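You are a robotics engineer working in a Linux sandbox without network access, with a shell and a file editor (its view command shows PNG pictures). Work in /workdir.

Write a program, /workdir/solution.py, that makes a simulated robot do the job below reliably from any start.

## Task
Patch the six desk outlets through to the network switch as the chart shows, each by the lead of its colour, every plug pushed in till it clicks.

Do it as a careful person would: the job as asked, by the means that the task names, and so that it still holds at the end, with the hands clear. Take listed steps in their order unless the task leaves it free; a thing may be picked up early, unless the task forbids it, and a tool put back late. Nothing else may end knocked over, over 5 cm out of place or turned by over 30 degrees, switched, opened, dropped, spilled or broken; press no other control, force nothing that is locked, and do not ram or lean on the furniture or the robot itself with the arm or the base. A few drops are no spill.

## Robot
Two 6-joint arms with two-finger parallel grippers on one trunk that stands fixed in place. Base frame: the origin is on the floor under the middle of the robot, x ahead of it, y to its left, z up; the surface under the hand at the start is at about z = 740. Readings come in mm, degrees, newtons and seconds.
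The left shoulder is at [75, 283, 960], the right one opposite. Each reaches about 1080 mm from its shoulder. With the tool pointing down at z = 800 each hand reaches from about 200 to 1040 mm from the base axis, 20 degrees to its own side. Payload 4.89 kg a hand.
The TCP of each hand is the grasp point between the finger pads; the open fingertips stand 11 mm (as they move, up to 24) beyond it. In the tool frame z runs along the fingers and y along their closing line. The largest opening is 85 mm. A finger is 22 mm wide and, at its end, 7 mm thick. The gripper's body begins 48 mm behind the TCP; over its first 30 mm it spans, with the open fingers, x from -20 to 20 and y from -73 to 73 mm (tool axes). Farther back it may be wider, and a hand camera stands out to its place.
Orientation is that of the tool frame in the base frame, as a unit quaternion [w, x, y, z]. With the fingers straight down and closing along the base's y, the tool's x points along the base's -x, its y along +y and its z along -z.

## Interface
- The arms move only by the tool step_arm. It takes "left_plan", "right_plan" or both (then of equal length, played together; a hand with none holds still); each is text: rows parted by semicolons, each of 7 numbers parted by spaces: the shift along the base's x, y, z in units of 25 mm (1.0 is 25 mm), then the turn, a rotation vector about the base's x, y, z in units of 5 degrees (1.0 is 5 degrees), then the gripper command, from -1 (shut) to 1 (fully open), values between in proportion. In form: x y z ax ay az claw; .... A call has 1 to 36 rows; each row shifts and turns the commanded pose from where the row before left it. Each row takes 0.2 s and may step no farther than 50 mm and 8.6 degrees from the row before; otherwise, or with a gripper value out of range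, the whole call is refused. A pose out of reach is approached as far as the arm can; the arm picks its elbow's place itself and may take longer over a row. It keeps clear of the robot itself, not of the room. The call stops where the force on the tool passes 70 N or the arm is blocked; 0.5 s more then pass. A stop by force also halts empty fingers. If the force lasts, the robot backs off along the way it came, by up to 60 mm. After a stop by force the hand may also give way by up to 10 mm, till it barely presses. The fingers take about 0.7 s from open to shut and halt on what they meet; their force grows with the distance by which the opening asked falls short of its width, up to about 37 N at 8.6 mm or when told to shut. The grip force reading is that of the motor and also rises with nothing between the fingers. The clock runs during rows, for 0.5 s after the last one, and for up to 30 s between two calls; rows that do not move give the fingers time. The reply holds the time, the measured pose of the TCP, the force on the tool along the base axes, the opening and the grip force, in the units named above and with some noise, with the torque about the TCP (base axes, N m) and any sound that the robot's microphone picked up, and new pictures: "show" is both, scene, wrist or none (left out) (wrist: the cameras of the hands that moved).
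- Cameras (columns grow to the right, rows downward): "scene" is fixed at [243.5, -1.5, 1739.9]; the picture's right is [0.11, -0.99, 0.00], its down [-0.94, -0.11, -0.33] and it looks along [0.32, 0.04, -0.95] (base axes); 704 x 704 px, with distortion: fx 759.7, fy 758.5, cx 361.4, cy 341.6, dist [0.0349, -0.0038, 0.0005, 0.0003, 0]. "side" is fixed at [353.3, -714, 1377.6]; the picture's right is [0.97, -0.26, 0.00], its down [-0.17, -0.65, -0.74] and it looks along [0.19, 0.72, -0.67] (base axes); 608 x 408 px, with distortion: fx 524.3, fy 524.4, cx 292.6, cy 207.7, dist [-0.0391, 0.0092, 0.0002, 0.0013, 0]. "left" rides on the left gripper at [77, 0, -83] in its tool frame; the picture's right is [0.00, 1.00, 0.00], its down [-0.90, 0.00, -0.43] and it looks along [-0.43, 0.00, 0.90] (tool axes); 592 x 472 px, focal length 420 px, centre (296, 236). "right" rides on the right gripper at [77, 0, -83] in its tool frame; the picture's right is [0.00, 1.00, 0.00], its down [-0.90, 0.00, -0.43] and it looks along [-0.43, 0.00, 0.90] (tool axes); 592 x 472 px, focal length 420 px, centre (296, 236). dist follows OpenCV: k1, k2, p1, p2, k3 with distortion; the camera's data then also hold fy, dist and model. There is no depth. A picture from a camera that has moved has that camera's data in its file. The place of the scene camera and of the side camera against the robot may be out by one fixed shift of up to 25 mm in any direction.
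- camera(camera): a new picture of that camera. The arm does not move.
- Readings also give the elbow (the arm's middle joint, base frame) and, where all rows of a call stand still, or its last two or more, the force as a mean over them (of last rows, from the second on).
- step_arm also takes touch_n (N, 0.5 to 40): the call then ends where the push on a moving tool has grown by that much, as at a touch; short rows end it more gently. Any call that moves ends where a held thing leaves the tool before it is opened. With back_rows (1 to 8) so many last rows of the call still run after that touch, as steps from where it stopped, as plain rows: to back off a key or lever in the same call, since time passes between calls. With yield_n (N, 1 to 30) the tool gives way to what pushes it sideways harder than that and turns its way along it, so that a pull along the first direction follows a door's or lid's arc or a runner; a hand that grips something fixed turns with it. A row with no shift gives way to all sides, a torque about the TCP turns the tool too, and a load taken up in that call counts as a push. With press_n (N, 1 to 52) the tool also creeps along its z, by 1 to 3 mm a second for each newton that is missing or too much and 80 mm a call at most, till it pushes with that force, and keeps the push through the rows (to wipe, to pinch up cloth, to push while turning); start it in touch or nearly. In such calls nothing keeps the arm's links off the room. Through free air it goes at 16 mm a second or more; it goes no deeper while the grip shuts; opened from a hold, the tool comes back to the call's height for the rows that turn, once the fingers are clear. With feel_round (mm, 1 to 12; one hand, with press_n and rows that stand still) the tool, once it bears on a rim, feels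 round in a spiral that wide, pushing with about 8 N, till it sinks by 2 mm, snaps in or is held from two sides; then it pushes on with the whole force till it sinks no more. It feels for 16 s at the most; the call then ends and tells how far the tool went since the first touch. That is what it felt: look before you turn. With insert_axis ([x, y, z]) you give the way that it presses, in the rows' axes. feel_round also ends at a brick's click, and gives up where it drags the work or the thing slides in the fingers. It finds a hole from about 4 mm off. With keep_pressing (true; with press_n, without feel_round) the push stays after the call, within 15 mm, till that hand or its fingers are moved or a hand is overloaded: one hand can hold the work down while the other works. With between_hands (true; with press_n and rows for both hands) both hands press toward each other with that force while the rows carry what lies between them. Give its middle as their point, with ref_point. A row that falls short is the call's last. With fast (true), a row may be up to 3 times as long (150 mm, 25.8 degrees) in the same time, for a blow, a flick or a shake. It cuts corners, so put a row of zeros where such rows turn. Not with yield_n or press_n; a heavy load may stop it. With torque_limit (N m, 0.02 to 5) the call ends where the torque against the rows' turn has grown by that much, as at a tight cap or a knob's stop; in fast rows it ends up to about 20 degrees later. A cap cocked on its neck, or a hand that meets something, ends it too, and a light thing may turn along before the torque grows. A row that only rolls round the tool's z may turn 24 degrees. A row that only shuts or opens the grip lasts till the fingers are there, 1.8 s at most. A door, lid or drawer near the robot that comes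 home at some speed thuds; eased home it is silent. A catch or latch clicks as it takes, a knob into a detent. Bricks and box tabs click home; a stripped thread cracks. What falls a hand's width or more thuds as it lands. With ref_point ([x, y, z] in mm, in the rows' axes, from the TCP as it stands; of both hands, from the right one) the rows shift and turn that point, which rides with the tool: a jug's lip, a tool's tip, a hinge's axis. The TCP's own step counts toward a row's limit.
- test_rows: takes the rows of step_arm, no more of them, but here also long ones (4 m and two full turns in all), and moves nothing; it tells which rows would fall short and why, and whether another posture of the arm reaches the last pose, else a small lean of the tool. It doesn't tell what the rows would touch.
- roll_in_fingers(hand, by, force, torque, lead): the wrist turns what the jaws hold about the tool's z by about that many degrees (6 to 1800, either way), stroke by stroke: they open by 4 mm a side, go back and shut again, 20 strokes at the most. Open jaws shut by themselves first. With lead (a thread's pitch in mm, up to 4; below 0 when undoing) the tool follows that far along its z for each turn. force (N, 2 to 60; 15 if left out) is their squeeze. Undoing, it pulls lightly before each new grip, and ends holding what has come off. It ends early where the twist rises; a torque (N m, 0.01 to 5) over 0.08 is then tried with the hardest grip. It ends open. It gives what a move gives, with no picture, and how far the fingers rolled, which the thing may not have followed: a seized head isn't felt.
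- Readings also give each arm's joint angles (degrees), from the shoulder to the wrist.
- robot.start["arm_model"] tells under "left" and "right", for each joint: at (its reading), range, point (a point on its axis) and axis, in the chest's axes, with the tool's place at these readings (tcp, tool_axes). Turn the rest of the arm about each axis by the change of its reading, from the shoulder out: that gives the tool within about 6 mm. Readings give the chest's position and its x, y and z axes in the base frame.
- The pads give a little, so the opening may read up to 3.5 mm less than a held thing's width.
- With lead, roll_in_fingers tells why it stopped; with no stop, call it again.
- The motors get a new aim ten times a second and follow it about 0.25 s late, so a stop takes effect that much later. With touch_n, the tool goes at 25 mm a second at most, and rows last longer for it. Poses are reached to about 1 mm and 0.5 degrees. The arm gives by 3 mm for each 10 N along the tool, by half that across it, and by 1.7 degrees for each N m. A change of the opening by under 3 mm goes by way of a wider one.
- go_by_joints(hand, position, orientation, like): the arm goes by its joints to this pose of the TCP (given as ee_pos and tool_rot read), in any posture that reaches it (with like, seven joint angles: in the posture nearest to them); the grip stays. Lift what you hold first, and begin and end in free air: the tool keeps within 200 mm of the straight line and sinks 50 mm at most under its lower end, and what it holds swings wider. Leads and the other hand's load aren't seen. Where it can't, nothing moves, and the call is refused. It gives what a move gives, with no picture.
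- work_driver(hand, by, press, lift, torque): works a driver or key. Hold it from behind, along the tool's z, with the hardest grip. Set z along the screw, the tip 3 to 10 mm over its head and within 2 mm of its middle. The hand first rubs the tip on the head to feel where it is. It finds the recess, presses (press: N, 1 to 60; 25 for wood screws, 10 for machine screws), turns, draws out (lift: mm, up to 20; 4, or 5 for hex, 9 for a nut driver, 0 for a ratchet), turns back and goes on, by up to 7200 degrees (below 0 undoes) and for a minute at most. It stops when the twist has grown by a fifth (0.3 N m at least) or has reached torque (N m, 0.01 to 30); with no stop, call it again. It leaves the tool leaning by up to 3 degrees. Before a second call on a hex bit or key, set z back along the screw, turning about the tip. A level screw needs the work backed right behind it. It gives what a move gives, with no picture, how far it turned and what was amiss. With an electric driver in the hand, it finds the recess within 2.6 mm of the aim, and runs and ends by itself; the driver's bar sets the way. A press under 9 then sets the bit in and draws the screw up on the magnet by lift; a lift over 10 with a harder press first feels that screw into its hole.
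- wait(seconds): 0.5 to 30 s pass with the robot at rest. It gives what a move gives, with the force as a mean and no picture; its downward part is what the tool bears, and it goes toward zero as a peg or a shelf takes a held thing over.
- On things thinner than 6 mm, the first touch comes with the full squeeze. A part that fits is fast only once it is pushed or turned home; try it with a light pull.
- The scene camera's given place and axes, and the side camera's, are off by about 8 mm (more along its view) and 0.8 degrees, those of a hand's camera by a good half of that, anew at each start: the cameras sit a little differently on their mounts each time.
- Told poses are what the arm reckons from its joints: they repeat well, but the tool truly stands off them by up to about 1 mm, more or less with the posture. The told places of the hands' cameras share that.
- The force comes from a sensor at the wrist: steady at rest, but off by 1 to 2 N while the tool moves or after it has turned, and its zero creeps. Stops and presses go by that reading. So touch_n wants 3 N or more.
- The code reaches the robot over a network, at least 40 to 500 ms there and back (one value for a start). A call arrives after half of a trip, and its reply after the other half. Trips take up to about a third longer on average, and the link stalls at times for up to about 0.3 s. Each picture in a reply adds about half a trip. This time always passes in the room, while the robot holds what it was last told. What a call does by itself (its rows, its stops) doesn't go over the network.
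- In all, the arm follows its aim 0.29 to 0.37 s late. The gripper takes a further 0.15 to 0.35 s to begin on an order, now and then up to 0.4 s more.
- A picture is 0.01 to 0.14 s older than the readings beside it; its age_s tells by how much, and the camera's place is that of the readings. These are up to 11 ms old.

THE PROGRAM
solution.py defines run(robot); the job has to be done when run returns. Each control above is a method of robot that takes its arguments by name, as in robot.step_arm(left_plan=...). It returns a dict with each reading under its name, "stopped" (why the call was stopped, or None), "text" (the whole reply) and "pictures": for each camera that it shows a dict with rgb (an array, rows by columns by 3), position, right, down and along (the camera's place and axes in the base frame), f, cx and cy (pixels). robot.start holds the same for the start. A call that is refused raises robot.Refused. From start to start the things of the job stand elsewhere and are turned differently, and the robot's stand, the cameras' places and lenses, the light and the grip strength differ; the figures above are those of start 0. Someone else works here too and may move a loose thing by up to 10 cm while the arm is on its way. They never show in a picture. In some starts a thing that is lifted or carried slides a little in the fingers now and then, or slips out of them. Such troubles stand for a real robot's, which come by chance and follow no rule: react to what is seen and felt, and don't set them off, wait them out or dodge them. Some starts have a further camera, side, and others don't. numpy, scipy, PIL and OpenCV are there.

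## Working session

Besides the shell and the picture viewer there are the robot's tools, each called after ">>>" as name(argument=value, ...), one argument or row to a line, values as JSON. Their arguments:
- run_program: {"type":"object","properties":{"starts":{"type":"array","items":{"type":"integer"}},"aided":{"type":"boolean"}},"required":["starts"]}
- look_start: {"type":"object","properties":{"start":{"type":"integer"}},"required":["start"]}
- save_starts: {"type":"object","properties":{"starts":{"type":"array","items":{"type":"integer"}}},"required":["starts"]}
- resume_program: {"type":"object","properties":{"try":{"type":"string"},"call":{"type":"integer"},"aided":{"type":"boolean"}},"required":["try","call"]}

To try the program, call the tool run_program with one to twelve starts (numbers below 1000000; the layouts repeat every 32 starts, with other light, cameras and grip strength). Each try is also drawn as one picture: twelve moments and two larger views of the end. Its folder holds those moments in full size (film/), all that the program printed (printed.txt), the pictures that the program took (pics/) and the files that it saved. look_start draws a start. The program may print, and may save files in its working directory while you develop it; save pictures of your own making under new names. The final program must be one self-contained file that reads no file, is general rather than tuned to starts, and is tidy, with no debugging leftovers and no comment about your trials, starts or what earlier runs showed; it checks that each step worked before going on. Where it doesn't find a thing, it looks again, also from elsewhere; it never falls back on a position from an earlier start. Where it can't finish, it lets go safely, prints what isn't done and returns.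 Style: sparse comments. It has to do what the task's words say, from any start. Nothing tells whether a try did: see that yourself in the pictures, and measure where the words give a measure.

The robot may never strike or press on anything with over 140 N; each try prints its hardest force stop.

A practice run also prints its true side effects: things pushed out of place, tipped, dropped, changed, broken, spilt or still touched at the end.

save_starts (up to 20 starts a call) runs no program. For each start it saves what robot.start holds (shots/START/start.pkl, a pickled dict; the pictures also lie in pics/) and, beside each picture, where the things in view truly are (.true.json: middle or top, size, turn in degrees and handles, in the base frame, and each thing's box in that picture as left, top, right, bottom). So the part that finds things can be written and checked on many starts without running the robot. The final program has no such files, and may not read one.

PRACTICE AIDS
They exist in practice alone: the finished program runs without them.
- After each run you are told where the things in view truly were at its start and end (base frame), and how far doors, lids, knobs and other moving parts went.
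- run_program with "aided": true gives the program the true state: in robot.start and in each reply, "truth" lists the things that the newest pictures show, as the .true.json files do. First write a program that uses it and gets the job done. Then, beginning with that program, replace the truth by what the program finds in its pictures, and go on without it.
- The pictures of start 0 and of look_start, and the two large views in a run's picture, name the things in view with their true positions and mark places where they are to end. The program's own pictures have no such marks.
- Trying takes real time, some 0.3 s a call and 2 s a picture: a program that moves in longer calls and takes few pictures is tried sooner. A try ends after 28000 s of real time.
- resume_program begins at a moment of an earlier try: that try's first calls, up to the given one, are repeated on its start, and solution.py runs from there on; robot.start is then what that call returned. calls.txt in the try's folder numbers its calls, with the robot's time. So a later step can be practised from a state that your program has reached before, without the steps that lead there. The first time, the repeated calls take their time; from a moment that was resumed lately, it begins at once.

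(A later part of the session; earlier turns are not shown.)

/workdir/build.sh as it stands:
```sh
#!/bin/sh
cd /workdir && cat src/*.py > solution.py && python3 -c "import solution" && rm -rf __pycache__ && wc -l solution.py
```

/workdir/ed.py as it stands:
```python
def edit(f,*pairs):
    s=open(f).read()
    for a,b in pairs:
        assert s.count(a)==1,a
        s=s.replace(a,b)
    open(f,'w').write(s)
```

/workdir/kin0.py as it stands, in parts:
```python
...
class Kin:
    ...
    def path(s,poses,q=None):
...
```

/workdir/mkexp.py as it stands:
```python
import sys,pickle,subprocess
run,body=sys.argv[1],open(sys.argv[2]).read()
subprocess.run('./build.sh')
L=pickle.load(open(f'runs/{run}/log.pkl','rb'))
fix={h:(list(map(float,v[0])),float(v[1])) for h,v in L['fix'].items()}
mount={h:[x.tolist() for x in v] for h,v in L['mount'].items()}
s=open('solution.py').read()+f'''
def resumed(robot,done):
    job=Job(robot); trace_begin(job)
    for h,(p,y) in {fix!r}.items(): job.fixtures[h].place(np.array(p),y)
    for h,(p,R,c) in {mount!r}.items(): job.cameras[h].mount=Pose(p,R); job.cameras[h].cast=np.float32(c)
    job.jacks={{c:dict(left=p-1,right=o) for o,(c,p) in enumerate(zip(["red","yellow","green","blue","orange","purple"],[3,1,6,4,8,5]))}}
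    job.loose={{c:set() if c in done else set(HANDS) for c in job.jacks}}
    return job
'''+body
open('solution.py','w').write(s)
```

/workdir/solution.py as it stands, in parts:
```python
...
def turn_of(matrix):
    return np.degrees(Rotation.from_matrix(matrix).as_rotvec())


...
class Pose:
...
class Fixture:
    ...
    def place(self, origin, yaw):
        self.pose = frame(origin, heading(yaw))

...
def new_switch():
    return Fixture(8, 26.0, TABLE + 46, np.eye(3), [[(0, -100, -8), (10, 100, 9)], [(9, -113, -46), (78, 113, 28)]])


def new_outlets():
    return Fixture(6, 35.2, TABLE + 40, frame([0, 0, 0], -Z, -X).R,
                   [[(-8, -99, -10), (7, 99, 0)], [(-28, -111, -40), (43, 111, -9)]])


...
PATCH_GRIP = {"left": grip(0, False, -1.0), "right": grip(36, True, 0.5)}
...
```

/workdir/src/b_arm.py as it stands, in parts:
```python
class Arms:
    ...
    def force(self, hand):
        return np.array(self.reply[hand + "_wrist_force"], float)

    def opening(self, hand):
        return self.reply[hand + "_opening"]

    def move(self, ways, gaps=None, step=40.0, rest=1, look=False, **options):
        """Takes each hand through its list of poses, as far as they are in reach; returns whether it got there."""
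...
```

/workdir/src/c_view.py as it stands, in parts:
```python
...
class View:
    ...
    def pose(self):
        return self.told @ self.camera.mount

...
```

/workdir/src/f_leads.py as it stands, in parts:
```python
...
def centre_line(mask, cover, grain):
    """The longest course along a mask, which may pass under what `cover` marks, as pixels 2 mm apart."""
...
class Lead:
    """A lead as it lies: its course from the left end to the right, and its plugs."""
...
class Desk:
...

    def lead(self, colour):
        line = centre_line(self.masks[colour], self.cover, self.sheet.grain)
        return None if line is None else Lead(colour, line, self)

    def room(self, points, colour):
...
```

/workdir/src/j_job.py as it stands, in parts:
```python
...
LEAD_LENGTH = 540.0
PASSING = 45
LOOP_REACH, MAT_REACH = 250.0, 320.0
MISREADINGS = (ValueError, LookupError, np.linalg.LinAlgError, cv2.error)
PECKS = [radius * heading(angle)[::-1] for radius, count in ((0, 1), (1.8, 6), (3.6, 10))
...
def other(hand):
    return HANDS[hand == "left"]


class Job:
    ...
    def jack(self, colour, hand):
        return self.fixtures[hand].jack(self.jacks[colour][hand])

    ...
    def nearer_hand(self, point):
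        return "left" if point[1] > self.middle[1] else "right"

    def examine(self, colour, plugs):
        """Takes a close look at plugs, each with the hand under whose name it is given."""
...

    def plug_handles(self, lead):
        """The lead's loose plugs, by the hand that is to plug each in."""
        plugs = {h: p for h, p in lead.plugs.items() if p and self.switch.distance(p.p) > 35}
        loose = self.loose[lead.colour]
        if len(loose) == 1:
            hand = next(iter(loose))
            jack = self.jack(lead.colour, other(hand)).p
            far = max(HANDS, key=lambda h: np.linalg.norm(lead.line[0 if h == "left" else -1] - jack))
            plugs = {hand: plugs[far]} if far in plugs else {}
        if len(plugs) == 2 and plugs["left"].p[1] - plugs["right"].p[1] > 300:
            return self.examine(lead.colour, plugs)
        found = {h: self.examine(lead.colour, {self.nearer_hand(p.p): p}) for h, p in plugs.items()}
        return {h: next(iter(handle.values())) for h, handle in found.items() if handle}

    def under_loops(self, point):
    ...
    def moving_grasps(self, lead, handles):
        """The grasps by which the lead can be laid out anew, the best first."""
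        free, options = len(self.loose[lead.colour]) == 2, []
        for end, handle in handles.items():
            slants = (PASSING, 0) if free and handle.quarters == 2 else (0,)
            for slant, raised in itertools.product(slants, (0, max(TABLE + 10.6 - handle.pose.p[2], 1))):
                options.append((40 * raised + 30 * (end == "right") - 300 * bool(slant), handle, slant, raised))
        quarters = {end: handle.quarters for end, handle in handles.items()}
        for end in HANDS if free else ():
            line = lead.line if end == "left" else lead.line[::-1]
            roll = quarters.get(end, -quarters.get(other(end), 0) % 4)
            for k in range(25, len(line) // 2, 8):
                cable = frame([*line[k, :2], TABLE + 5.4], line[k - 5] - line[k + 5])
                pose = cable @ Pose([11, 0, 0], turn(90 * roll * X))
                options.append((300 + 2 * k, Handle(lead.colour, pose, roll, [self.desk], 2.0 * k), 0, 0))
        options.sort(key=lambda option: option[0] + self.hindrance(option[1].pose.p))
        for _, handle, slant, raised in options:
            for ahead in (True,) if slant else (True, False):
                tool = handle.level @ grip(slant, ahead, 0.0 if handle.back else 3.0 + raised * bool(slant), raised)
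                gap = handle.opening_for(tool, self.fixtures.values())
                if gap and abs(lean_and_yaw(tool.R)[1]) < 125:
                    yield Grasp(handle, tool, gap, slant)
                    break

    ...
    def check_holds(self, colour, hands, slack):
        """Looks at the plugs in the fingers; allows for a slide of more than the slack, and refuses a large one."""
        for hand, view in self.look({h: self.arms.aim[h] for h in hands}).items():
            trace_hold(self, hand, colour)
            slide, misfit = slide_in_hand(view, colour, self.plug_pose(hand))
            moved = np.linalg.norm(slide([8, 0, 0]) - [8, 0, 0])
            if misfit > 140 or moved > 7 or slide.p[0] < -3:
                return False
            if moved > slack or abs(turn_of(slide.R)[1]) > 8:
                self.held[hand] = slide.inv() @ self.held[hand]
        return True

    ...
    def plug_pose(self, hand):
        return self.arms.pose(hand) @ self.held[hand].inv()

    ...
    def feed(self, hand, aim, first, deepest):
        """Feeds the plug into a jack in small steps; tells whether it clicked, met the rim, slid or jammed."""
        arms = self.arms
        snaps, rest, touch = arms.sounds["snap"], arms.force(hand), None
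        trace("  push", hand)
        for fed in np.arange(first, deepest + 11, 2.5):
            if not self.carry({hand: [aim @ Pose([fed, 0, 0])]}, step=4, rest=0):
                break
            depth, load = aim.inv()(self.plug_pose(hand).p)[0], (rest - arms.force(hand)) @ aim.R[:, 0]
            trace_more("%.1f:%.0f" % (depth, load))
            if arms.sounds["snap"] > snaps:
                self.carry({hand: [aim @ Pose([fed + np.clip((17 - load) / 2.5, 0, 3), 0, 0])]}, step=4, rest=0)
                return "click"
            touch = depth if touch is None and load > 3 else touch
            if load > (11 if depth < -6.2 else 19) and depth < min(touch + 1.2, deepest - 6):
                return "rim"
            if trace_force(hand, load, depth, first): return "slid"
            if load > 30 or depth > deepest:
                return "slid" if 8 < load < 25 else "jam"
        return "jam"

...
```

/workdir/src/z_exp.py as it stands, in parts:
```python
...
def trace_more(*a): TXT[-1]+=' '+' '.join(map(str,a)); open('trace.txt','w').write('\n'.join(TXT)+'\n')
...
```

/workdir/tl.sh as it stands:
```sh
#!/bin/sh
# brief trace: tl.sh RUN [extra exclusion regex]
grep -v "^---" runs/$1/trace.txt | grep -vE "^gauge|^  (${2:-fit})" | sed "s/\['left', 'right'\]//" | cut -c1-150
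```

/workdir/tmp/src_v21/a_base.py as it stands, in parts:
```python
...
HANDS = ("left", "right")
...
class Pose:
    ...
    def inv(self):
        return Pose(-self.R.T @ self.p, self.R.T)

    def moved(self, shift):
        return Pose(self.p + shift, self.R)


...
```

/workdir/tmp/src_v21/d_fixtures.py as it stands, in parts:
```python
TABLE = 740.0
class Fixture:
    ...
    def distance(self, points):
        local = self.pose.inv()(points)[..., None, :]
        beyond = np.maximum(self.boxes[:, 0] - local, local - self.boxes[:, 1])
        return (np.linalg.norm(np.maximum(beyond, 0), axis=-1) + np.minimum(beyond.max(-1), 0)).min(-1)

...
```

View /workdir/runs/030_start76/film.png

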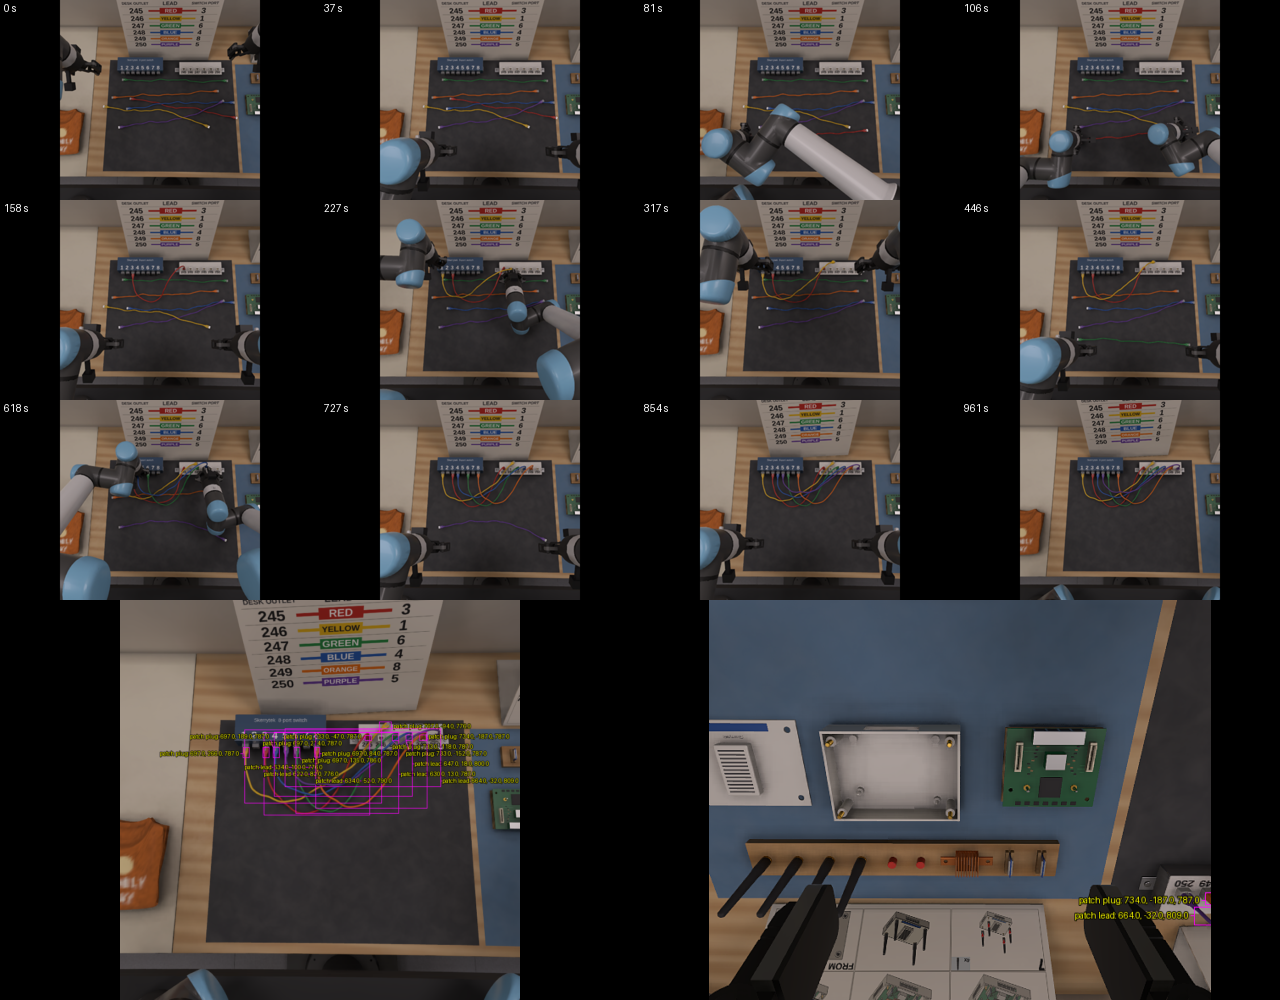

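```bash
cd /workdir && python3 -c "
import cv2,numpy as np
a=[cv2.imread('runs/030_start76/desk%s.jpg'%n) for n in ('125','141')]
print(a[0].shape)
cv2.imwrite('tmp/a.png',np.vstack([cv2.resize(x[60:400,200:800],None,fx=1.8,fy=1.8) for x in a]))"; sed -n 100,126p runs/030_start76/calls.txt; ls runs/030_start76/pics | head -70 | tr '\n' ' '
```

```text
(630, 1041, 3)
100 209.4 s step_arm
101 211.2 s step_arm
102 212.5 s step_arm
103 213.7 s step_arm
104 214.8 s step_arm
105 216.1 s step_arm
106 217.7 s step_arm
107 219.0 s step_arm
108 220.2 s step_arm
109 221.3 s step_arm
110 222.4 s step_arm
111 223.6 s step_arm
112 224.7 s step_arm
113 225.9 s step_arm
114 227.0 s step_arm
115 229.8 s step_arm
116 231.7 s step_arm
117 233.9 s step_arm
118 235.1 s step_arm
119 237.4 s step_arm
120 237.7 s test_rows
121 240.1 s step_arm
122 240.4 s test_rows
123 243.1 s step_arm
124 243.7 s test_rows
125 246.4 s step_arm
126 249.9 s test_rows
000_left.json 000_left.png 000_right.json 000_right.png 000_scene.json 000_scene.png 000_side.json 000_side.png 002_left.json 002_left.png 002_right.json 002_right.png 004_left.json 004_left.png 004_right.json 004_right.png 007_left.json 007_left.png 007_right.json 007_right.png 008_left.json 008_left.png 008_right.json 008_right.png 010_left.json 010_left.png 010_right.json 010_right.png 011_left.json 011_left.png 011_right.json 011_right.png 014_left.json 014_left.png 014_right.json 014_right.png 017_left.json 017_left.png 017_right.json 017_right.png 020_left.json 020_left.png 020_right.json 020_right.png 023_left.json 023_left.png 023_right.json 023_right.png 025_left.json 025_left.png 025_right.json 025_right.png 047_left.json 047_left.png 047_right.json 047_right.png 050_left.json 050_left.png 050_right.json 050_right.png 053_left.json 053_left.png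 053_right.json 053_right.png 055_left.json 055_left.png 055_right.json 055_right.png 066_left.json 066_left.png 
```

View /workdir/tmp/a.png

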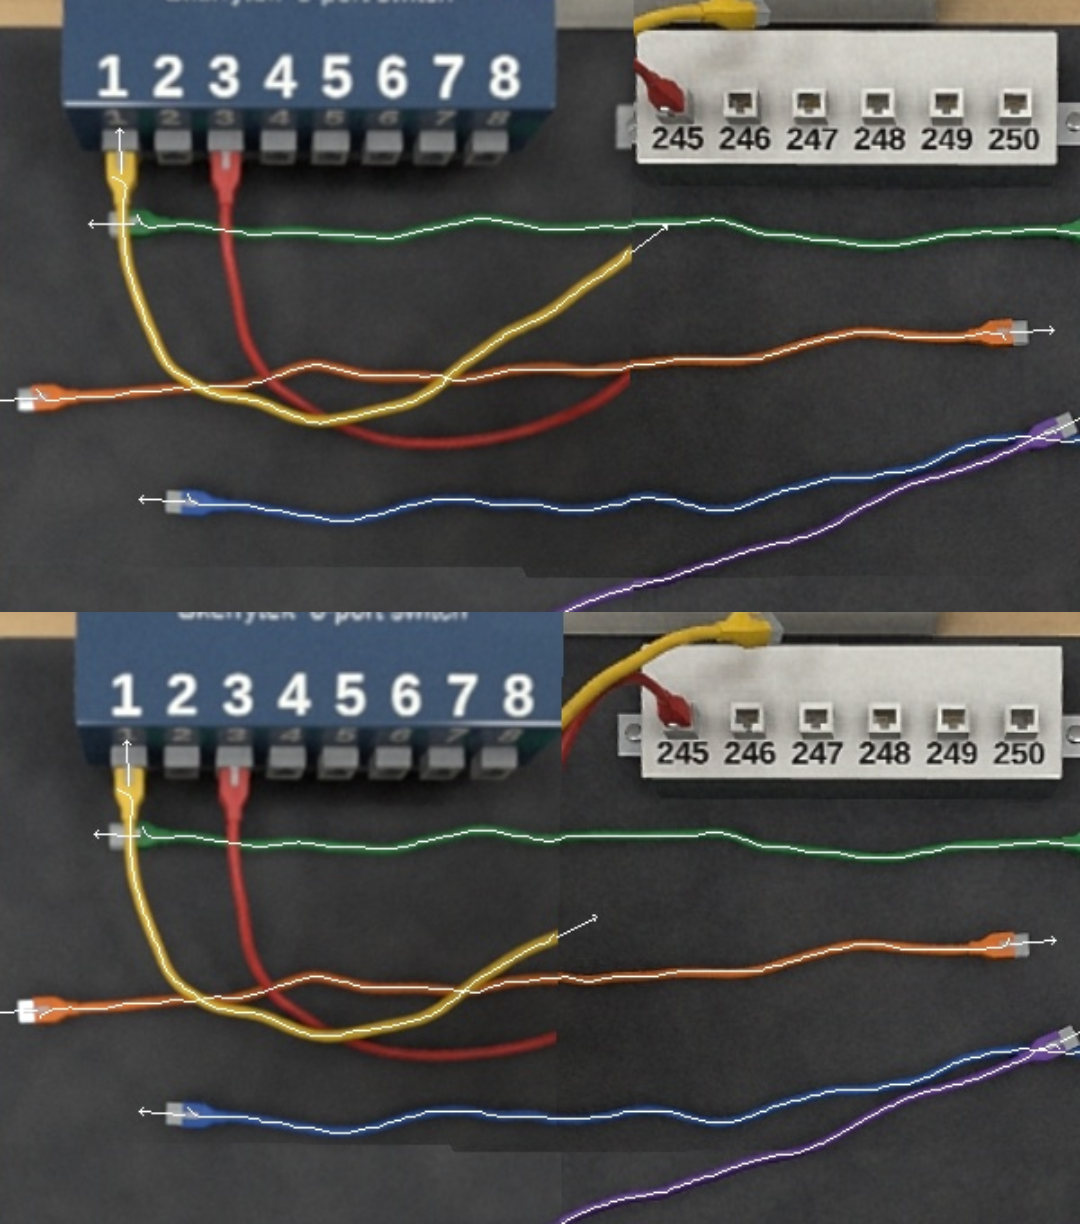

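```bash
cd /workdir && sed -n 228,256p runs/030_start76/calls.txt | tr '\n' ';'; echo; grep -n -B3 -A3 "rim" runs/027_start58/trace.txt | head -30; grep -vE "^gauge|^  (jack|fit)" runs/030_start66/trace.txt | cut -c1-150 | sed -n 10,120p
```

```text
228 481.5 s step_arm;229 482.6 s step_arm;230 483.8 s step_arm;231 485.7 s step_arm;232 486.0 s test_rows;233 488.3 s step_arm;234 490.1 s step_arm;235 491.4 s step_arm;236 492.6 s step_arm;237 493.7 s step_arm;238 494.8 s step_arm;239 496.0 s step_arm;240 497.1 s step_arm;241 498.3 s step_arm;242 499.4 s step_arm;243 500.6 s step_arm;244 502.9 s step_arm;245 504.9 s step_arm;246 507.1 s step_arm;247 508.2 s step_arm;248 509.4 s step_arm;249 510.6 s step_arm;250 511.7 s step_arm;251 512.8 s step_arm;252 514.0 s step_arm;253 515.1 s step_arm;254 518.1 s step_arm;255 518.4 s test_rows;256 520.7 s step_arm;
158-  in hand [-0.4  0.4 -0.4 -4.  -0.7] 25
159-  push left -7.5:5 -6.4:9 -5.4:14 -2.0:12 click
160-  seated purple left [-1.5  0.4  1.1] [-16.   1.   5.]
161:  push right -7.8:4 -7.7:8 -7.7:14 rim
162:  push right -7.6:3 -7.5:9 -7.5:13 rim
163-  push right -7.2:3 -7.0:6 -6.2:11 -5.9:14 -4.7:17 -1.9:18 -0.3:19 1.3:21 slid
164-  push right
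165-  lost right stuck 0.0
  at [-0.1 -0.2 -0.3] [-0.3 -0.4  0.5]
  shut [(13.7, 38.6), (13.7, 39.0)]
  in hand [-0.3  0.8  0.4 -3.2 -0.4] 40
  in hand [-0.1  0.5  0.2 -1.2  0. ] 17
  push left -6.9:2 -5.9:5 -5.0:9 -3.7:13 -0.8:12 click
  seated red left [ 0.3 -0.3  0.5] [-14.  -3.   5.]
  push right -6.9:3 -6.3:6 -5.8:9 -4.8:12 -4.2:14 -0.6:13 click
  seated red right [-0.5 -0.1  1. ] [-14.   1.  -0.]
--- call 74
t=138 yellow ['left', 'right']   
  at [-0.1  0.3  0. ] [-0.5 -0.3  0.2]
  shut [(13.7, 38.2), (13.7, 38.6)]
  in hand [ 0.2  0.9  0.6 -4.5 -0.1] 49
  in hand [ 0.8  0.5  1.3 -6.5  0.5] 64
  push left -9.1:7 -8.7:9 -7.9:15 rim
  push left -10.1:11 -9.5:16 rim
  push left -8.9:7 -8.1:11 rim
  push left -10.5:13 rim
  push left -10.6:12 rim
  push left -10.6:13 rim
  push left -10.4:12 rim
  push left -10.3:9 -9.9:16 rim
  push left -10.8:13 rim
  push left -10.9:13 rim
  push left -10.6:10 -10.6:19 rim
  push left -10.9:13 rim
  push left -10.6:14 rim
  push left -10.6:11 rim
  push left -10.9:12 rim
  push left -10.7:12 rim
  push left -10.6:12 rim
  ! call 153 stopped in row 2 (left hand): the force on the tool changed by as much as was asked; the commanded pose now lies on the row's line, as fa
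--- call 156
t=247 yellow ['left', 'right']   
  at [-0.4  0.2 -0.4] [-0.2 -0.3 -0.5]
  shut [(13.7, 38.6), (13.7, 39.2)]
  in hand [ 0.3  0.7  0.5 -3.2 -0.3] 43
  in hand [-1.2  0.   0.6 -2.8  0.3] 37
  push left -6.9:2 -5.4:6 -4.2:10 -3.4:14 -0.5:12 click
  seated yellow left [ 0.3 -0.4  0.1] [-14.  -1.   3.]
  push right -7.4:2 -6.4:6 -6.0:10 -5.1:12 -4.2:15 -0.5:14 click
  seated yellow right [-0.5 -0.   0.8] [-16.   0.  -0.]
--- call 195
t=304 green ['left', 'right'] buried  
  relay right [ 667. -364.  745.] back 0.0 q 0 z 764.8 27.7 0
  at [-0.1  0.6  1.6]
  shut [(13.7, 38.9)]
--- call 217
t=353 green ['left', 'right']   
  patch grasp right None False
  relay left [359. 235. 745.] back 0.0 q 0 z 764.8 27.7 0
  at [-0.3  0.   0.5]
  shut [(13.7, 38.4)]
--- call 238
t=398 green ['left', 'right']   
  at [ 0.  -0.8 -0.2] [ 0.1 -0.3 -0.6]
  shut [(13.7, 38.8), (13.7, 38.5)]
  in hand [ 0.3  0.6 -0.4 -4.6 -1. ] 82
  in hand [-0.5  0.3  0.5 -5.4  0.2] 30
  push left -6.8:3 -5.7:6 -4.5:10 -3.2:15 -0.0:12 click
  seated green left [ 0.3 -0.3  0.1] [-15.   2.   5.]
  push right -7.1:3 -6.5:7 -6.1:10 -5.2:12 -4.1:16 -0.7:14 click
  seated green right [-0.6 -0.3  0.7] [-15.   0.  -0.]
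--- call 277
t=455 blue ['left', 'right']   
  patch grasp right None False
  relay left [572. 267. 745.] back 0.0 q 0 z 764.8 27.7 0
  at [ 0.2  0.3 -0.6]
  shut [(13.7, 39.2)]
--- call 298
t=502 blue ['left', 'right']   
  at [-0.2  0.1 -0.6] [-0.3 -0.2 -0.7]
  shut [(13.7, 38.6), (13.7, 39.3)]
  ! call 313 stopped in row 10 (right hand): the held thing left the tool; the commanded pose is now the measured one []
  lost right
--- call 324
t=545 blue ['left', 'right']   
  at [0.4 0.1 0.6] [-0.4 -0.2  0.9]
  shut [(13.7, 38.4), (13.7, 39.0)]
  in hand [ 0.   0.7 -0.5 -6.1 -1.3] 51
  in hand [ 0.8 -0.  -0.1 -2.3 -0.4] 21
  push left -6.4:2 -5.4:5 -4.1:10 -3.1:13 -0.1:11 click
  seated blue left [ 0.7 -0.2  0.4] [-17.   1.   7.]
  push right -7.1:4 -6.4:6 -5.8:10 -4.9:13 -4.0:16 -0.3:14 click
  seated blue right [-0.2 -0.5  1. ] [-16.  -3.  -2.]
--- call 363
t=602 orange ['left', 'right']   
  relay right [ 563. -349.  745.] back 0.0 q 0 z 764.8 27.7 0
  at [ 0.2  0.4 -0.1]
  shut [(13.7, 38.9)]
--- call 384
t=643 orange ['left', 'right']   
  at [-0.4 -0.   0.3] [-0.3  0.2  0.1]
  shut [(13.7, 38.6), (13.7, 38.5)]
  in hand [ 0.3  0.7  0.8 -2.5 -0.3] 40
  in hand [ -2.3  -0.   -0.9 -10.9  -0. ] 40
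  push left -8.3:5 -7.9:11 -7.6:17 rim
  push left -8.7:7 -8.3:11 rim
  push left -8.4:7 -7.9:11 -7.5:18 rim
  push left -9.9:11 -9.8:16 rim
  push left -10.1:10 -8.1:13 -7.4:15 -7.0:21 -6.6:27 -5.9:32 jam
  in hand [  1.5  -0.1  -0.3 -11.2  -0.3] 18
  push left -7.9:5 -7.8:11 rim
  push left -7.5:3 -6.4:6 -5.2:11 -4.3:15 -2.7:17 -2.7:24 -2.7:34 jam
  in hand [ 0.   0.1 -0.  -3.8 -0. ] 11
  push left -7.8:5 -7.7:12 rim
  push left -8.3:6 -8.2:11 rim
  push left -8.4:6 -8.3:11 -8.2:17 rim
  push left -8.4:5 -8.3:11 -8.1:17 rim
  push left -8.5:6 -8.4:11 -8.1:17 rim
  push left -8.1:6 -7.9:11 -8.1:17 rim
```

```bash
cd /workdir && cat > tmp/body.py <<'EOF'

def run(robot):
    job=resumed(robot,[]); arms=job.arms; h='right'
    arms.gap[h]=0
    print(job.jack('yellow',h).inv()(arms.pose(h).p),arms.force(h))
    robot.camera(camera='right')
    p=arms.pose(h)
    arms.move({h:p},rest=2,look=True)
    print(arms.force(h))
EOF
python3 mkexp.py 030_start76 tmp/body.py
```

```text
1367 solution.py
```

>>> resume_program(
  try="030_start76",
  call=113,
)

```text
start 76: the program ran to its end; ended at 228 s after 2 calls; force stops 0; side effects: pt yellow lead b is still touched; picture: runs/031_start76/film.png
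truly, at the start (base frame, mm): patch lead middle [537.0, -42.0, 743.0]; patch plug middle [581.0, 219.0, 745.0], turned 173.0 degrees; patch plug middle [488.0, -302.0, 745.0], turned -11.0 degrees; patch lead middle [508.0, 93.0, 744.0]; patch plug middle [539.0, 355.0, 745.0], turned 172.0 degrees; patch plug middle [444.0, -161.0, 746.0], turned -23.0 degrees; patch lead middle [682.0, -1.0, 743.0]; patch plug middle [685.0, 264.0, 745.0], turned 180.0 degrees; patch plug middle [681.0, -266.0, 745.0], turned -1.0 degrees; patch lead middle [557.0, -29.0, 744.0]; patch plug middle [531.0, 235.0, 745.0], turned -172.0 degrees; patch plug middle [565.0, -294.0, 745.0], turned 0.0 degrees; patch lead middle [607.0, 49.0, 743.0]; patch plug middle [589.0, 313.0, 745.0], turned -176.0 degrees; patch plug middle [624.0, -215.0, 745.0], turned 4.0 degrees; patch lead middle [484.0, 10.0, 745.0]
truly, at the end (base frame, mm): patch lead middle [624.0, 74.0, 796.0]; patch plug middle [733.0, -47.0, 787.0], turned -90.0 degrees; patch plug middle [697.0, 214.0, 787.0], turned 90.0 degrees; patch lead middle [646.0, 99.0, 804.0]; patch plug middle [697.0, 266.0, 787.0], turned 90.0 degrees; patch plug middle [731.0, -82.0, 792.0], turned -90.0 degrees; patch lead middle [682.0, -1.0, 743.0]; patch plug middle [685.0, 264.0, 745.0], turned 180.0 degrees; patch plug middle [681.0, -266.0, 745.0], turned -1.0 degrees; patch lead middle [539.0, -32.0, 743.0]; patch plug middle [531.0, 232.0, 745.0], turned 176.0 degrees; patch plug middle [565.0, -294.0, 745.0], turned -2.0 degrees; patch lead middle [607.0, 49.0, 743.0]; patch plug middle [589.0, 313.0, 745.0], turned -176.0 degrees; patch plug middle [624.0, -215.0, 745.0], turned 4.0 degrees; patch lead middle [488.0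, 10.0, 743.0]
[-20.6  -0.6  24.7] [-2.8  0.5 20.6]
[-3.3  0.3 20.1]
```

```bash
cd /workdir && ls runs/031_start76/pics; python3 -c "
import cv2,glob
f=sorted(glob.glob('runs/031_start76/pics/*right.png'))[-1]
a=cv2.imread(f); cv2.imwrite('tmp/a1.png',cv2.resize(a[200:472,140:450],None,fx=3,fy=3,interpolation=cv2.INTER_CUBIC))"
```

```text
142_right.json
142_right.png
144_right.json
144_right.png
```

>>> resume_program(
  try="030_start76",
  call=242,
)

```text
start 76: the program ran to its end; ended at 501 s after 2 calls; force stops 0; side effects: none; picture: runs/032_start76/film.png
truly, at the start (base frame, mm): patch lead middle [537.0, -42.0, 743.0]; patch plug middle [581.0, 219.0, 745.0], turned 173.0 degrees; patch plug middle [488.0, -302.0, 745.0], turned -11.0 degrees; patch lead middle [508.0, 93.0, 744.0]; patch plug middle [539.0, 355.0, 745.0], turned 172.0 degrees; patch plug middle [444.0, -161.0, 746.0], turned -23.0 degrees; patch lead middle [682.0, -1.0, 743.0]; patch plug middle [685.0, 264.0, 745.0], turned 180.0 degrees; patch plug middle [681.0, -266.0, 745.0], turned -1.0 degrees; patch lead middle [557.0, -29.0, 744.0]; patch plug middle [531.0, 235.0, 745.0], turned -172.0 degrees; patch plug middle [565.0, -294.0, 745.0], turned 0.0 degrees; patch lead middle [607.0, 49.0, 743.0]; patch plug middle [589.0, 313.0, 745.0], turned -176.0 degrees; patch plug middle [624.0, -215.0, 745.0], turned 4.0 degrees; patch lead middle [484.0, 10.0, 745.0]
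truly, at the end (base frame, mm): patch lead middle [623.0, 74.0, 794.0]; patch plug middle [733.0, -47.0, 787.0], turned -90.0 degrees; patch plug middle [697.0, 214.0, 787.0], turned 90.0 degrees; patch lead middle [644.0, 99.0, 800.0]; patch plug middle [697.0, 266.0, 787.0], turned 90.0 degrees; patch plug middle [755.0, -100.0, 825.0], turned 19.0 degrees; patch lead middle [501.0, -3.0, 754.0]; patch plug middle [382.0, -229.0, 745.0], turned -25.0 degrees; patch plug middle [697.0, 136.0, 786.0], turned 90.0 degrees; patch lead middle [539.0, -32.0, 743.0]; patch plug middle [531.0, 232.0, 745.0], turned 176.0 degrees; patch plug middle [565.0, -294.0, 745.0], turned -1.0 degrees; patch lead middle [607.0, 49.0, 743.0]; patch plug middle [589.0, 313.0, 745.0], turned -176.0 degrees; patch plug middle [624.0, -216.0, 745.0], turned 5.0 degrees; patch lead middle [488.0, 10.0, 743.0]
[-20.1  35.3  23.4] [4.4 1.9 5.2]
[4.4 2.  5. ]
```

View /workdir/tmp/a1.png

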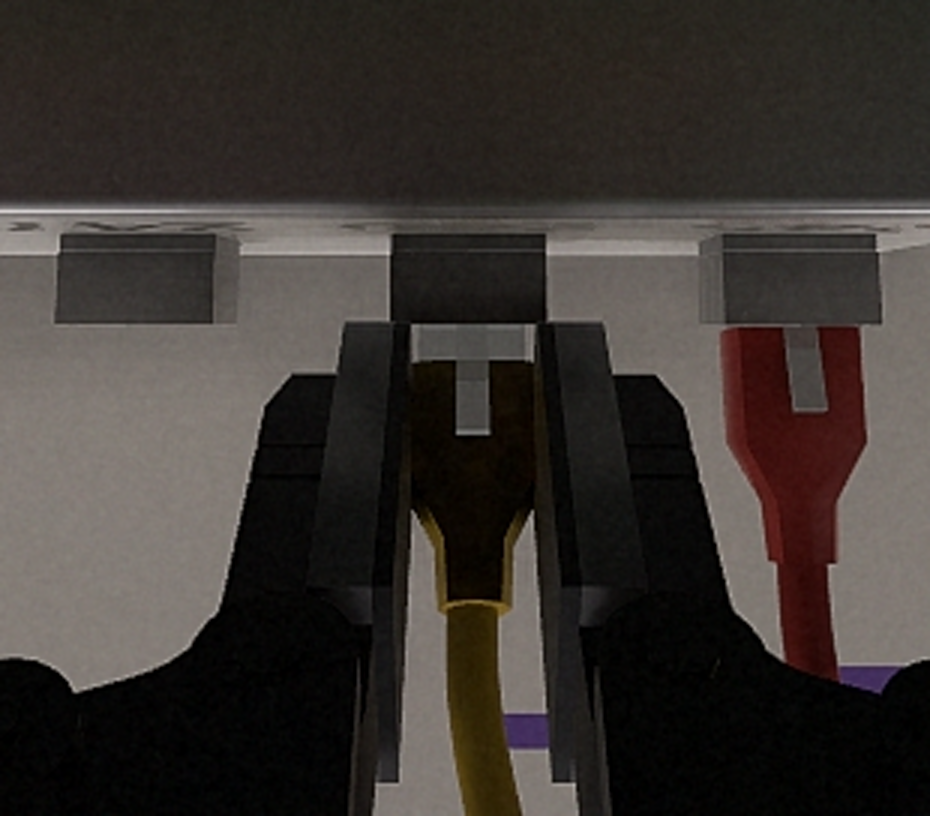

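```bash
cd /workdir && cat > tmp/body.py <<'EOF'

def run(robot):
    job=resumed(robot,[]); arms=job.arms; h='right'
    arms.gap[h]=0
    jack=job.jack('yellow',h)
    def say(t): print(t,arms.reply['clock'],jack.inv()(arms.pose(h).p),arms.force(h),arms.opening(h),[ (t.get('middle')) for t in arms.reply.get('truth',[]) if 'plug' in str(t.get('name',t)) and abs(t['middle'][1]+82)<25 and t['middle'][0]>700])
    say('start')
    arms.move({h:arms.aim[h]},rest=0,look=True); say('same')
    for k in range(2):
        arms.move({h:arms.aim[h].moved(2*Z)},rest=0,look=True); say('relax')
    arms.move({},{h:17.5},rest=0,look=True); say('open')
    for k in range(5):
        arms.move({h:arms.aim[h]},rest=0,look=True); say('wait')
EOF
python3 mkexp.py 030_start76 tmp/body.py
```

```text
1367 solution.py
```

>>> resume_program(
  try="030_start76",
  call=113,
  aided=true,
)

```text
start 76: the program crashed; ended at 226 s after 0 calls; force stops 0; side effects: pt yellow lead b is still touched; picture: runs/033_start76/film.png
truly, at the start (base frame, mm): patch lead middle [537.0, -42.0, 743.0]; patch plug middle [581.0, 219.0, 745.0], turned 173.0 degrees; patch plug middle [488.0, -302.0, 745.0], turned -11.0 degrees; patch lead middle [508.0, 93.0, 744.0]; patch plug middle [539.0, 355.0, 745.0], turned 172.0 degrees; patch plug middle [444.0, -161.0, 746.0], turned -23.0 degrees; patch lead middle [682.0, -1.0, 743.0]; patch plug middle [685.0, 264.0, 745.0], turned 180.0 degrees; patch plug middle [681.0, -266.0, 745.0], turned -1.0 degrees; patch lead middle [557.0, -29.0, 744.0]; patch plug middle [531.0, 235.0, 745.0], turned -172.0 degrees; patch plug middle [565.0, -294.0, 745.0], turned 0.0 degrees; patch lead middle [607.0, 49.0, 743.0]; patch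 plug middle [589.0, 313.0, 745.0], turned -176.0 degrees; patch plug middle [624.0, -215.0, 745.0], turned 4.0 degrees; patch lead middle [484.0, 10.0, 745.0]
truly, at the end (base frame, mm): patch lead middle [624.0, 74.0, 796.0]; patch plug middle [733.0, -47.0, 787.0], turned -90.0 degrees; patch plug middle [697.0, 214.0, 787.0], turned 90.0 degrees; patch lead middle [646.0, 99.0, 804.0]; patch plug middle [697.0, 266.0, 787.0], turned 90.0 degrees; patch plug middle [731.0, -82.0, 792.0], turned -90.0 degrees; patch lead middle [682.0, -1.0, 743.0]; patch plug middle [685.0, 264.0, 745.0], turned 180.0 degrees; patch plug middle [681.0, -266.0, 745.0], turned -1.0 degrees; patch lead middle [539.0, -32.0, 743.0]; patch plug middle [531.0, 232.0, 745.0], turned 176.0 degrees; patch plug middle [565.0, -294.0, 745.0], turned -2.0 degrees; patch lead middle [607.0, 49.0, 743.0]; patch plug middle [589.0, 313.0, 745.0], turned -176.0 degrees; patch plug middle [624.0, -215.0, 745.0], turned 4.0 degrees; patch lead middle [488.0, 10.0, 743.0]
Traceback (most recent call last):
  File "solution.py", line 1382, in run
    say('start')
    ~~~^^^^^^^^^
  File "solution.py", line 1381, in say
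    def say(t): print(t,arms.reply['clock'],jack.inv()(arms.pose(h).p),arms.force(h),arms.opening(h),[ (t.get('middle')) for t in arms.reply.get('truth',[]) if 'plug' in str(t.get('name',t)) and abs(t['middle'][1]+82)<25 and t['middle'][0]>700])
                                                                                                                                                                                                       ~^^^^^^^^^^
KeyError: 'middle'
```

```bash
cd /workdir && python3 - <<'EOF'
import re
s=open('tmp/body.py').read()
s=re.sub(r",\[ \(t\.get.*\]\)\n",")\n",s)
open('tmp/body.py','w').write(s)
EOF
python3 mkexp.py 030_start76 tmp/body.py
```

```text
1367 solution.py
```

>>> resume_program(
  try="030_start76",
  call=113,
)

```text
start 76: the program ran to its end; ended at 239 s after 9 calls; force stops 0; side effects: none; picture: runs/034_start76/film.png
truly, at the start (base frame, mm): patch lead middle [537.0, -42.0, 743.0]; patch plug middle [581.0, 219.0, 745.0], turned 173.0 degrees; patch plug middle [488.0, -302.0, 745.0], turned -11.0 degrees; patch lead middle [508.0, 93.0, 744.0]; patch plug middle [539.0, 355.0, 745.0], turned 172.0 degrees; patch plug middle [444.0, -161.0, 746.0], turned -23.0 degrees; patch lead middle [682.0, -1.0, 743.0]; patch plug middle [685.0, 264.0, 745.0], turned 180.0 degrees; patch plug middle [681.0, -266.0, 745.0], turned -1.0 degrees; patch lead middle [557.0, -29.0, 744.0]; patch plug middle [531.0, 235.0, 745.0], turned -172.0 degrees; patch plug middle [565.0, -294.0, 745.0], turned 0.0 degrees; patch lead middle [607.0, 49.0, 743.0]; patch plug middle [589.0, 313.0, 745.0], turned -176.0 degrees; patch plug middle [624.0, -215.0, 745.0], turned 4.0 degrees; patch lead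 middle [484.0, 10.0, 745.0]
truly, at the end (base frame, mm): patch lead middle [624.0, 74.0, 794.0]; patch plug middle [733.0, -47.0, 787.0], turned -90.0 degrees; patch plug middle [697.0, 214.0, 787.0], turned 90.0 degrees; patch lead middle [638.0, 101.0, 813.0]; patch plug middle [697.0, 266.0, 787.0], turned 90.0 degrees; patch plug middle [756.0, -91.0, 812.0], turned 35.0 degrees; patch lead middle [682.0, -1.0, 743.0]; patch plug middle [685.0, 264.0, 745.0], turned 180.0 degrees; patch plug middle [681.0, -266.0, 745.0], turned -1.0 degrees; patch lead middle [539.0, -32.0, 743.0]; patch plug middle [531.0, 232.0, 745.0], turned 176.0 degrees; patch plug middle [565.0, -294.0, 745.0], turned -2.0 degrees; patch lead middle [607.0, 49.0, 743.0]; patch plug middle [589.0, 313.0, 745.0], turned -176.0 degrees; patch plug middle [624.0, -215.0, 745.0], turned 4.0 degrees; patch lead middle [488.0, 10.0, 743.0]
start 225.9 [-20.6  -0.6  24.7] [-2.8  0.5 20.6] 13.6
same 227.0 [-20.5  -0.6  24.8] [-2.6  0.5 20.1] 13.6
relax 228.3 [-20.5  -0.6  24.9] [-2.1  1.1 17.7] 13.6
relax 229.6 [-20.9  -0.6  24.5] [-1.5  1.5 13.6] 13.6
open 232.6 [-21.3  -0.2  24.7] [3.4 2.4 4.3] 17.7
wait 233.9 [-21.3  -0.2  24.7] [3.7 2.7 4.3] 17.7
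wait 235.2 [-21.3  -0.3  24.7] [3.2 2.6 3.8] 17.7
wait 236.5 [-21.3  -0.3  24.7] [3.7 2.6 4. ] 17.7
wait 237.8 [-21.3  -0.3  24.7] [3.3 2.8 4. ] 17.7
wait 239.1 [-21.3  -0.3  24.7] [3.8 2.3 4. ] 17.7
```

```bash
cd /workdir && cat > tmp/strip.py <<'EOF'
import cv2,glob,sys,numpy as np
fs=sorted(glob.glob('runs/%s/pics/*%s.png'%(sys.argv[1],sys.argv[2])))
ims=[cv2.resize(np.clip(cv2.imread(f)[220:472,210:390]*1.6,0,255).astype(np.uint8),None,fx=1.5,fy=1.5) for f in fs]
while len(ims)%5: ims.append(ims[0]*0)
cv2.imwrite('tmp/a.png',np.vstack([np.hstack(ims[i:i+5]) for i in range(0,len(ims),5)]))
EOF
python3 tmp/strip.py 034_start76 right
```

```text
(no output)
```

View /workdir/tmp/a.png

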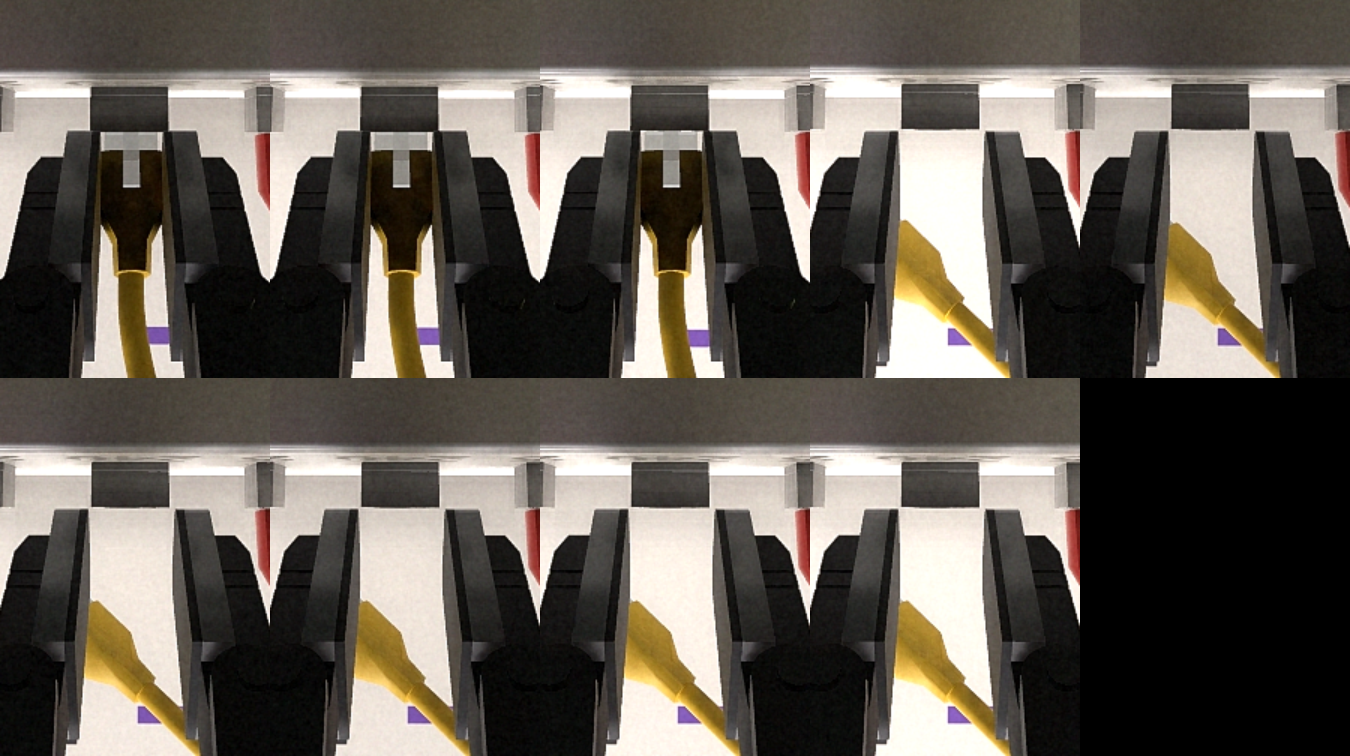

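```bash
cd /workdir && ./build.sh && cat > tmp/h.py <<'EOF'
import pickle,sys,numpy as np
sys.path.insert(0,'.')
import solution as S
np.set_printoptions(precision=2,suppress=True,linewidth=200)
L=pickle.load(open('runs/%s/log.pkl'%sys.argv[1],'rb'))
fx={'left':S.new_switch(),'right':S.new_outlets()}
for h in fx: fx[h].place(*L['fix'][h])
jk={c:dict(left=p-1,right=o) for o,(c,p) in enumerate(zip(["red","yellow","green","blue","orange","purple"],[3,1,6,4,8,5]))}
for n,d in L['holds']:
    for h,(c,p,R,hp,hR) in d.items():
        j=fx[h].jack(jk[c][h]); q=j.inv()@S.Pose(p,R)
        print(c,h,'plug',q.p,S.turn_of(q.R),'held',hp,S.turn_of(hR@S.PATCH_GRIP[h].R.T))
print(L['fix'])
EOF
python3 tmp/h.py 030_start76; sed -n 1,20p runs/030_start76/trace.txt; rm -rf __pycache__
```

```text
1367 solution.py
red left plug [-29.8    0.52   1.12] [ 0.23 -0.03  0.1 ] held [-11.99   0.    18.7 ] [ 0.   -0.08  0.  ]
red right plug [-30.69   1.41   1.73] [-0.35 -0.12  0.36] held [-22.16   0.    21.3 ] [0.   0.02 0.  ]
yellow left plug [-30.11  -0.     1.59] [ 0.    0.08 -0.13] held [-11.81   0.    20.2 ] [ 0.   -0.31  0.  ]
yellow right plug [-28.91  -0.09   2.3 ] [-0.1  -0.01  0.1 ] held [-22.48   0.    21.8 ] [ 0.   -0.09  0.  ]
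green left plug [-30.57   0.58   0.98] [0.11 0.15 0.1 ] held [-12.35   0.    19.8 ] [0.   0.08 0.  ]
green right plug [-30.44  -0.92   1.47] [ 0.05  0.08 -0.1 ] held [-22.49   0.    21.2 ] [ 0.   -0.08  0.  ]
blue left plug [-29.53  -0.37   1.26] [-0.11 -0.26  0.22] held [-11.43   0.    20.1 ] [ 0.   -0.08  0.  ]
blue right plug [-30.14   0.51   2.3 ] [-0.1   0.02 -0.15] held [-22.07   0.    23.8 ] [0.   0.24 0.  ]
orange left plug [-30.25  -0.76   0.81] [ 0.11 -0.01 -0.13] held [-11.92   0.    19.6 ] [0.   0.01 0.  ]
orange right plug [-30.63   0.35   2.54] [-0.15 -0.07  0.  ] held [-22.54   0.    21.2 ] [0.   0.33 0.  ]
purple left plug [-29.39  -0.23   1.17] [ 0.   -0.3   0.22] held [-11.92   0.    19.3 ] [0.   0.07 0.  ]
purple right plug [-28.88  -1.58   0.71] [ 0.    0.03 -0.21] held [-22.73   0.    22.  ] [0.   0.07 0.  ]
{'left': (array([703.53, 174.5 , 786.09]), -0.10265214609273418), 'right': (array([ 734.16, -135.36,  780.  ]), -0.1514323090184201)}
gauge [703.5 174.5 786.1  -0.1   0.2  -3.6   3.7   0.4   0.3   0.1] 39
gauge [ 734.2 -135.4  780.    -0.2   -1.3   -6.4   -4.6    0.     0.3   -0.1] 30
--- call 11
t=34 red ['left', 'right'] buried  
  fit red [581.4 225.3 745.9  82.1  -0.7  -2.6] [13, 95, 63, 97]
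  fit red [ 486.4 -308.4  745.8 -100.4    0.     0.1] [15, 90, 65, 97]
  relay right [ 486. -308.  745.] back 0.0 q 0 z 764.8 27.7 0
  at [1.1 1.  1.2]
  shut [(13.6, 25.5)]
--- call 33
t=89 red ['left', 'right']   
  fit red [373.3 284.6 744.8  91.    1.5   2.3] [11, 89, 58, 87]
  fit red [ 423.  -257.4  745.6  -83.    -0.9    1.2] [15, 95, 65, 100]
  at [ 0.4  0.  -0.7] [ 0.2 -0.3  0. ]
  shut [(13.6, 25.8), (13.6, 25.5)]
  in hand [-1.   0.   0.5 -1.6  0.2] 62
  in hand [-0.4  0.4  0.2 -2.6 -0.1] 23
  push left -6.8:4 -6.3:8 -4.9:12 -3.3:16 -0.4:13 click
  seated red left [-0.1  0.2  0.8] [-18.   2.   5.]
  push right -7.1:2 -6.1:5 -5.5:10 -4.3:12 -3.5:15 -0.2:14 click
```

```bash
cd /workdir && python3 - <<'EOF'
from ed import edit
edit('src/f_leads.py',
('''    def lead(self, colour):
        line = centre_line(self.masks[colour], self.cover, self.sheet.grain)
        return None if line is None else Lead(colour, line, self)
''','''    def pieces(self, colour):
        """The stretches of a lead, the longest first; one that hangs in the air breaks where two views meet."""
        mask, grain = self.masks[colour].copy(), self.sheet.grain
        for _ in range(3):
            line = centre_line(mask, self.cover, grain)
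            if line is None:
                return
            yield Lead(colour, line, self)
            cv2.polylines(mask, [line.round().astype(np.int32)], False, 0, int(24 / grain))

    def lead(self, colour):
        return next(self.pieces(colour), None)
'''))
edit('src/j_job.py',
('''        plugs = {h: p for h, p in lead.plugs.items() if p and self.switch.distance(p.p) > 35}
        loose = self.loose[lead.colour]
        if len(loose) == 1:
            hand = next(iter(loose))
            jack = self.jack(lead.colour, other(hand)).p
            far = max(HANDS, key=lambda h: np.linalg.norm(lead.line[0 if h == "left" else -1] - jack))
            plugs = {hand: plugs[far]} if far in plugs else {}
        if len(plugs) == 2 and plugs["left"].p[1] - plugs["right"].p[1] > 300:
            return self.examine(lead.colour, plugs)
        found = {h: self.examine(lead.colour, {self.nearer_hand(p.p): p}) for h, p in plugs.items()}
        return {h: next(iter(handle.values())) for h, handle in found.items() if handle}
''','''        colour, loose = lead.colour, self.loose[lead.colour]
        if len(loose) == 1:
            hand = next(iter(loose))
            jack = self.jack(colour, other(hand)).p
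            ends = [p for piece in self.desk.pieces(colour) for p in piece.plugs.values() if p]
            ends = [p for p in ends if np.linalg.norm((p.p - jack)[:2]) > 45]
            handle = next(filter(None, (self.examine_one(colour, p) for p in ends)), None)
            return {hand: handle} if handle else {}
        plugs = {h: p for h, p in lead.plugs.items() if p and self.switch.distance(p.p) > 35}
        if len(plugs) == 2 and plugs["left"].p[1] - plugs["right"].p[1] > 300:
            return self.examine(colour, plugs)
        found = {h: self.examine_one(colour, p) for h, p in plugs.items()}
        return {h: handle for h, handle in found.items() if handle}
'''),
('''    def plug_handles(self, lead):
''','''    def examine_one(self, colour, plug):
        hand = self.nearer_hand(plug.p)
        return self.examine(colour, {hand: plug}).get(hand)

    def plug_handles(self, lead):
'''),
('''itertools.product(slants, (0, max(TABLE + 10.6 - handle.pose.p[2], 1))):''','''itertools.product(slants, (0, 3.5, max(TABLE + 10.6 - handle.pose.p[2], 1))):'''),
('''            if misfit > 140 or moved > 7 or slide.p[0] < -3:
                return False
            if moved > slack or abs(turn_of(slide.R)[1]) > 8:
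''','''            if misfit > 140 or moved > 7 or slide.p[0] < -3 or abs(turn_of(slide.R)[1]) > 9:
                print("The %s plug sits badly in the %s hand, and is to be taken anew." % (colour, hand))
                return False
            if moved > slack:
'''),
('''            depth, load = aim.inv()(self.plug_pose(hand).p)[0], (rest - arms.force(hand)) @ aim.R[:, 0]
            trace_more("%.1f:%.0f" % (depth, load))
''','''            depth, force = aim.inv()(self.plug_pose(hand).p)[0], (arms.force(hand) - rest) @ aim.R
            load = -force[0]
            trace_more("%.1f:%.0f(%.0f,%.0f)" % (depth, load, *force[1:]))
            aim = aim @ Pose([0, *np.clip(GIVE * force[1:], -0.7, 0.7)])
'''),
('''PASSING = 45
''','''PASSING = 45
GIVE = 0.12
'''),
('''"""Feeds the plug into a jack in small steps; tells whether it clicked, met the rim, slid or jammed."""''',
 '''"""Feeds the plug in by small steps, giving way sideways; tells if it clicked, met the rim, slid or jammed."""'''))
EOF
sed -i 's/cut -c1-150/cut -c1-220/' tl.sh; ./build.sh
```

```text
1386 solution.py
```

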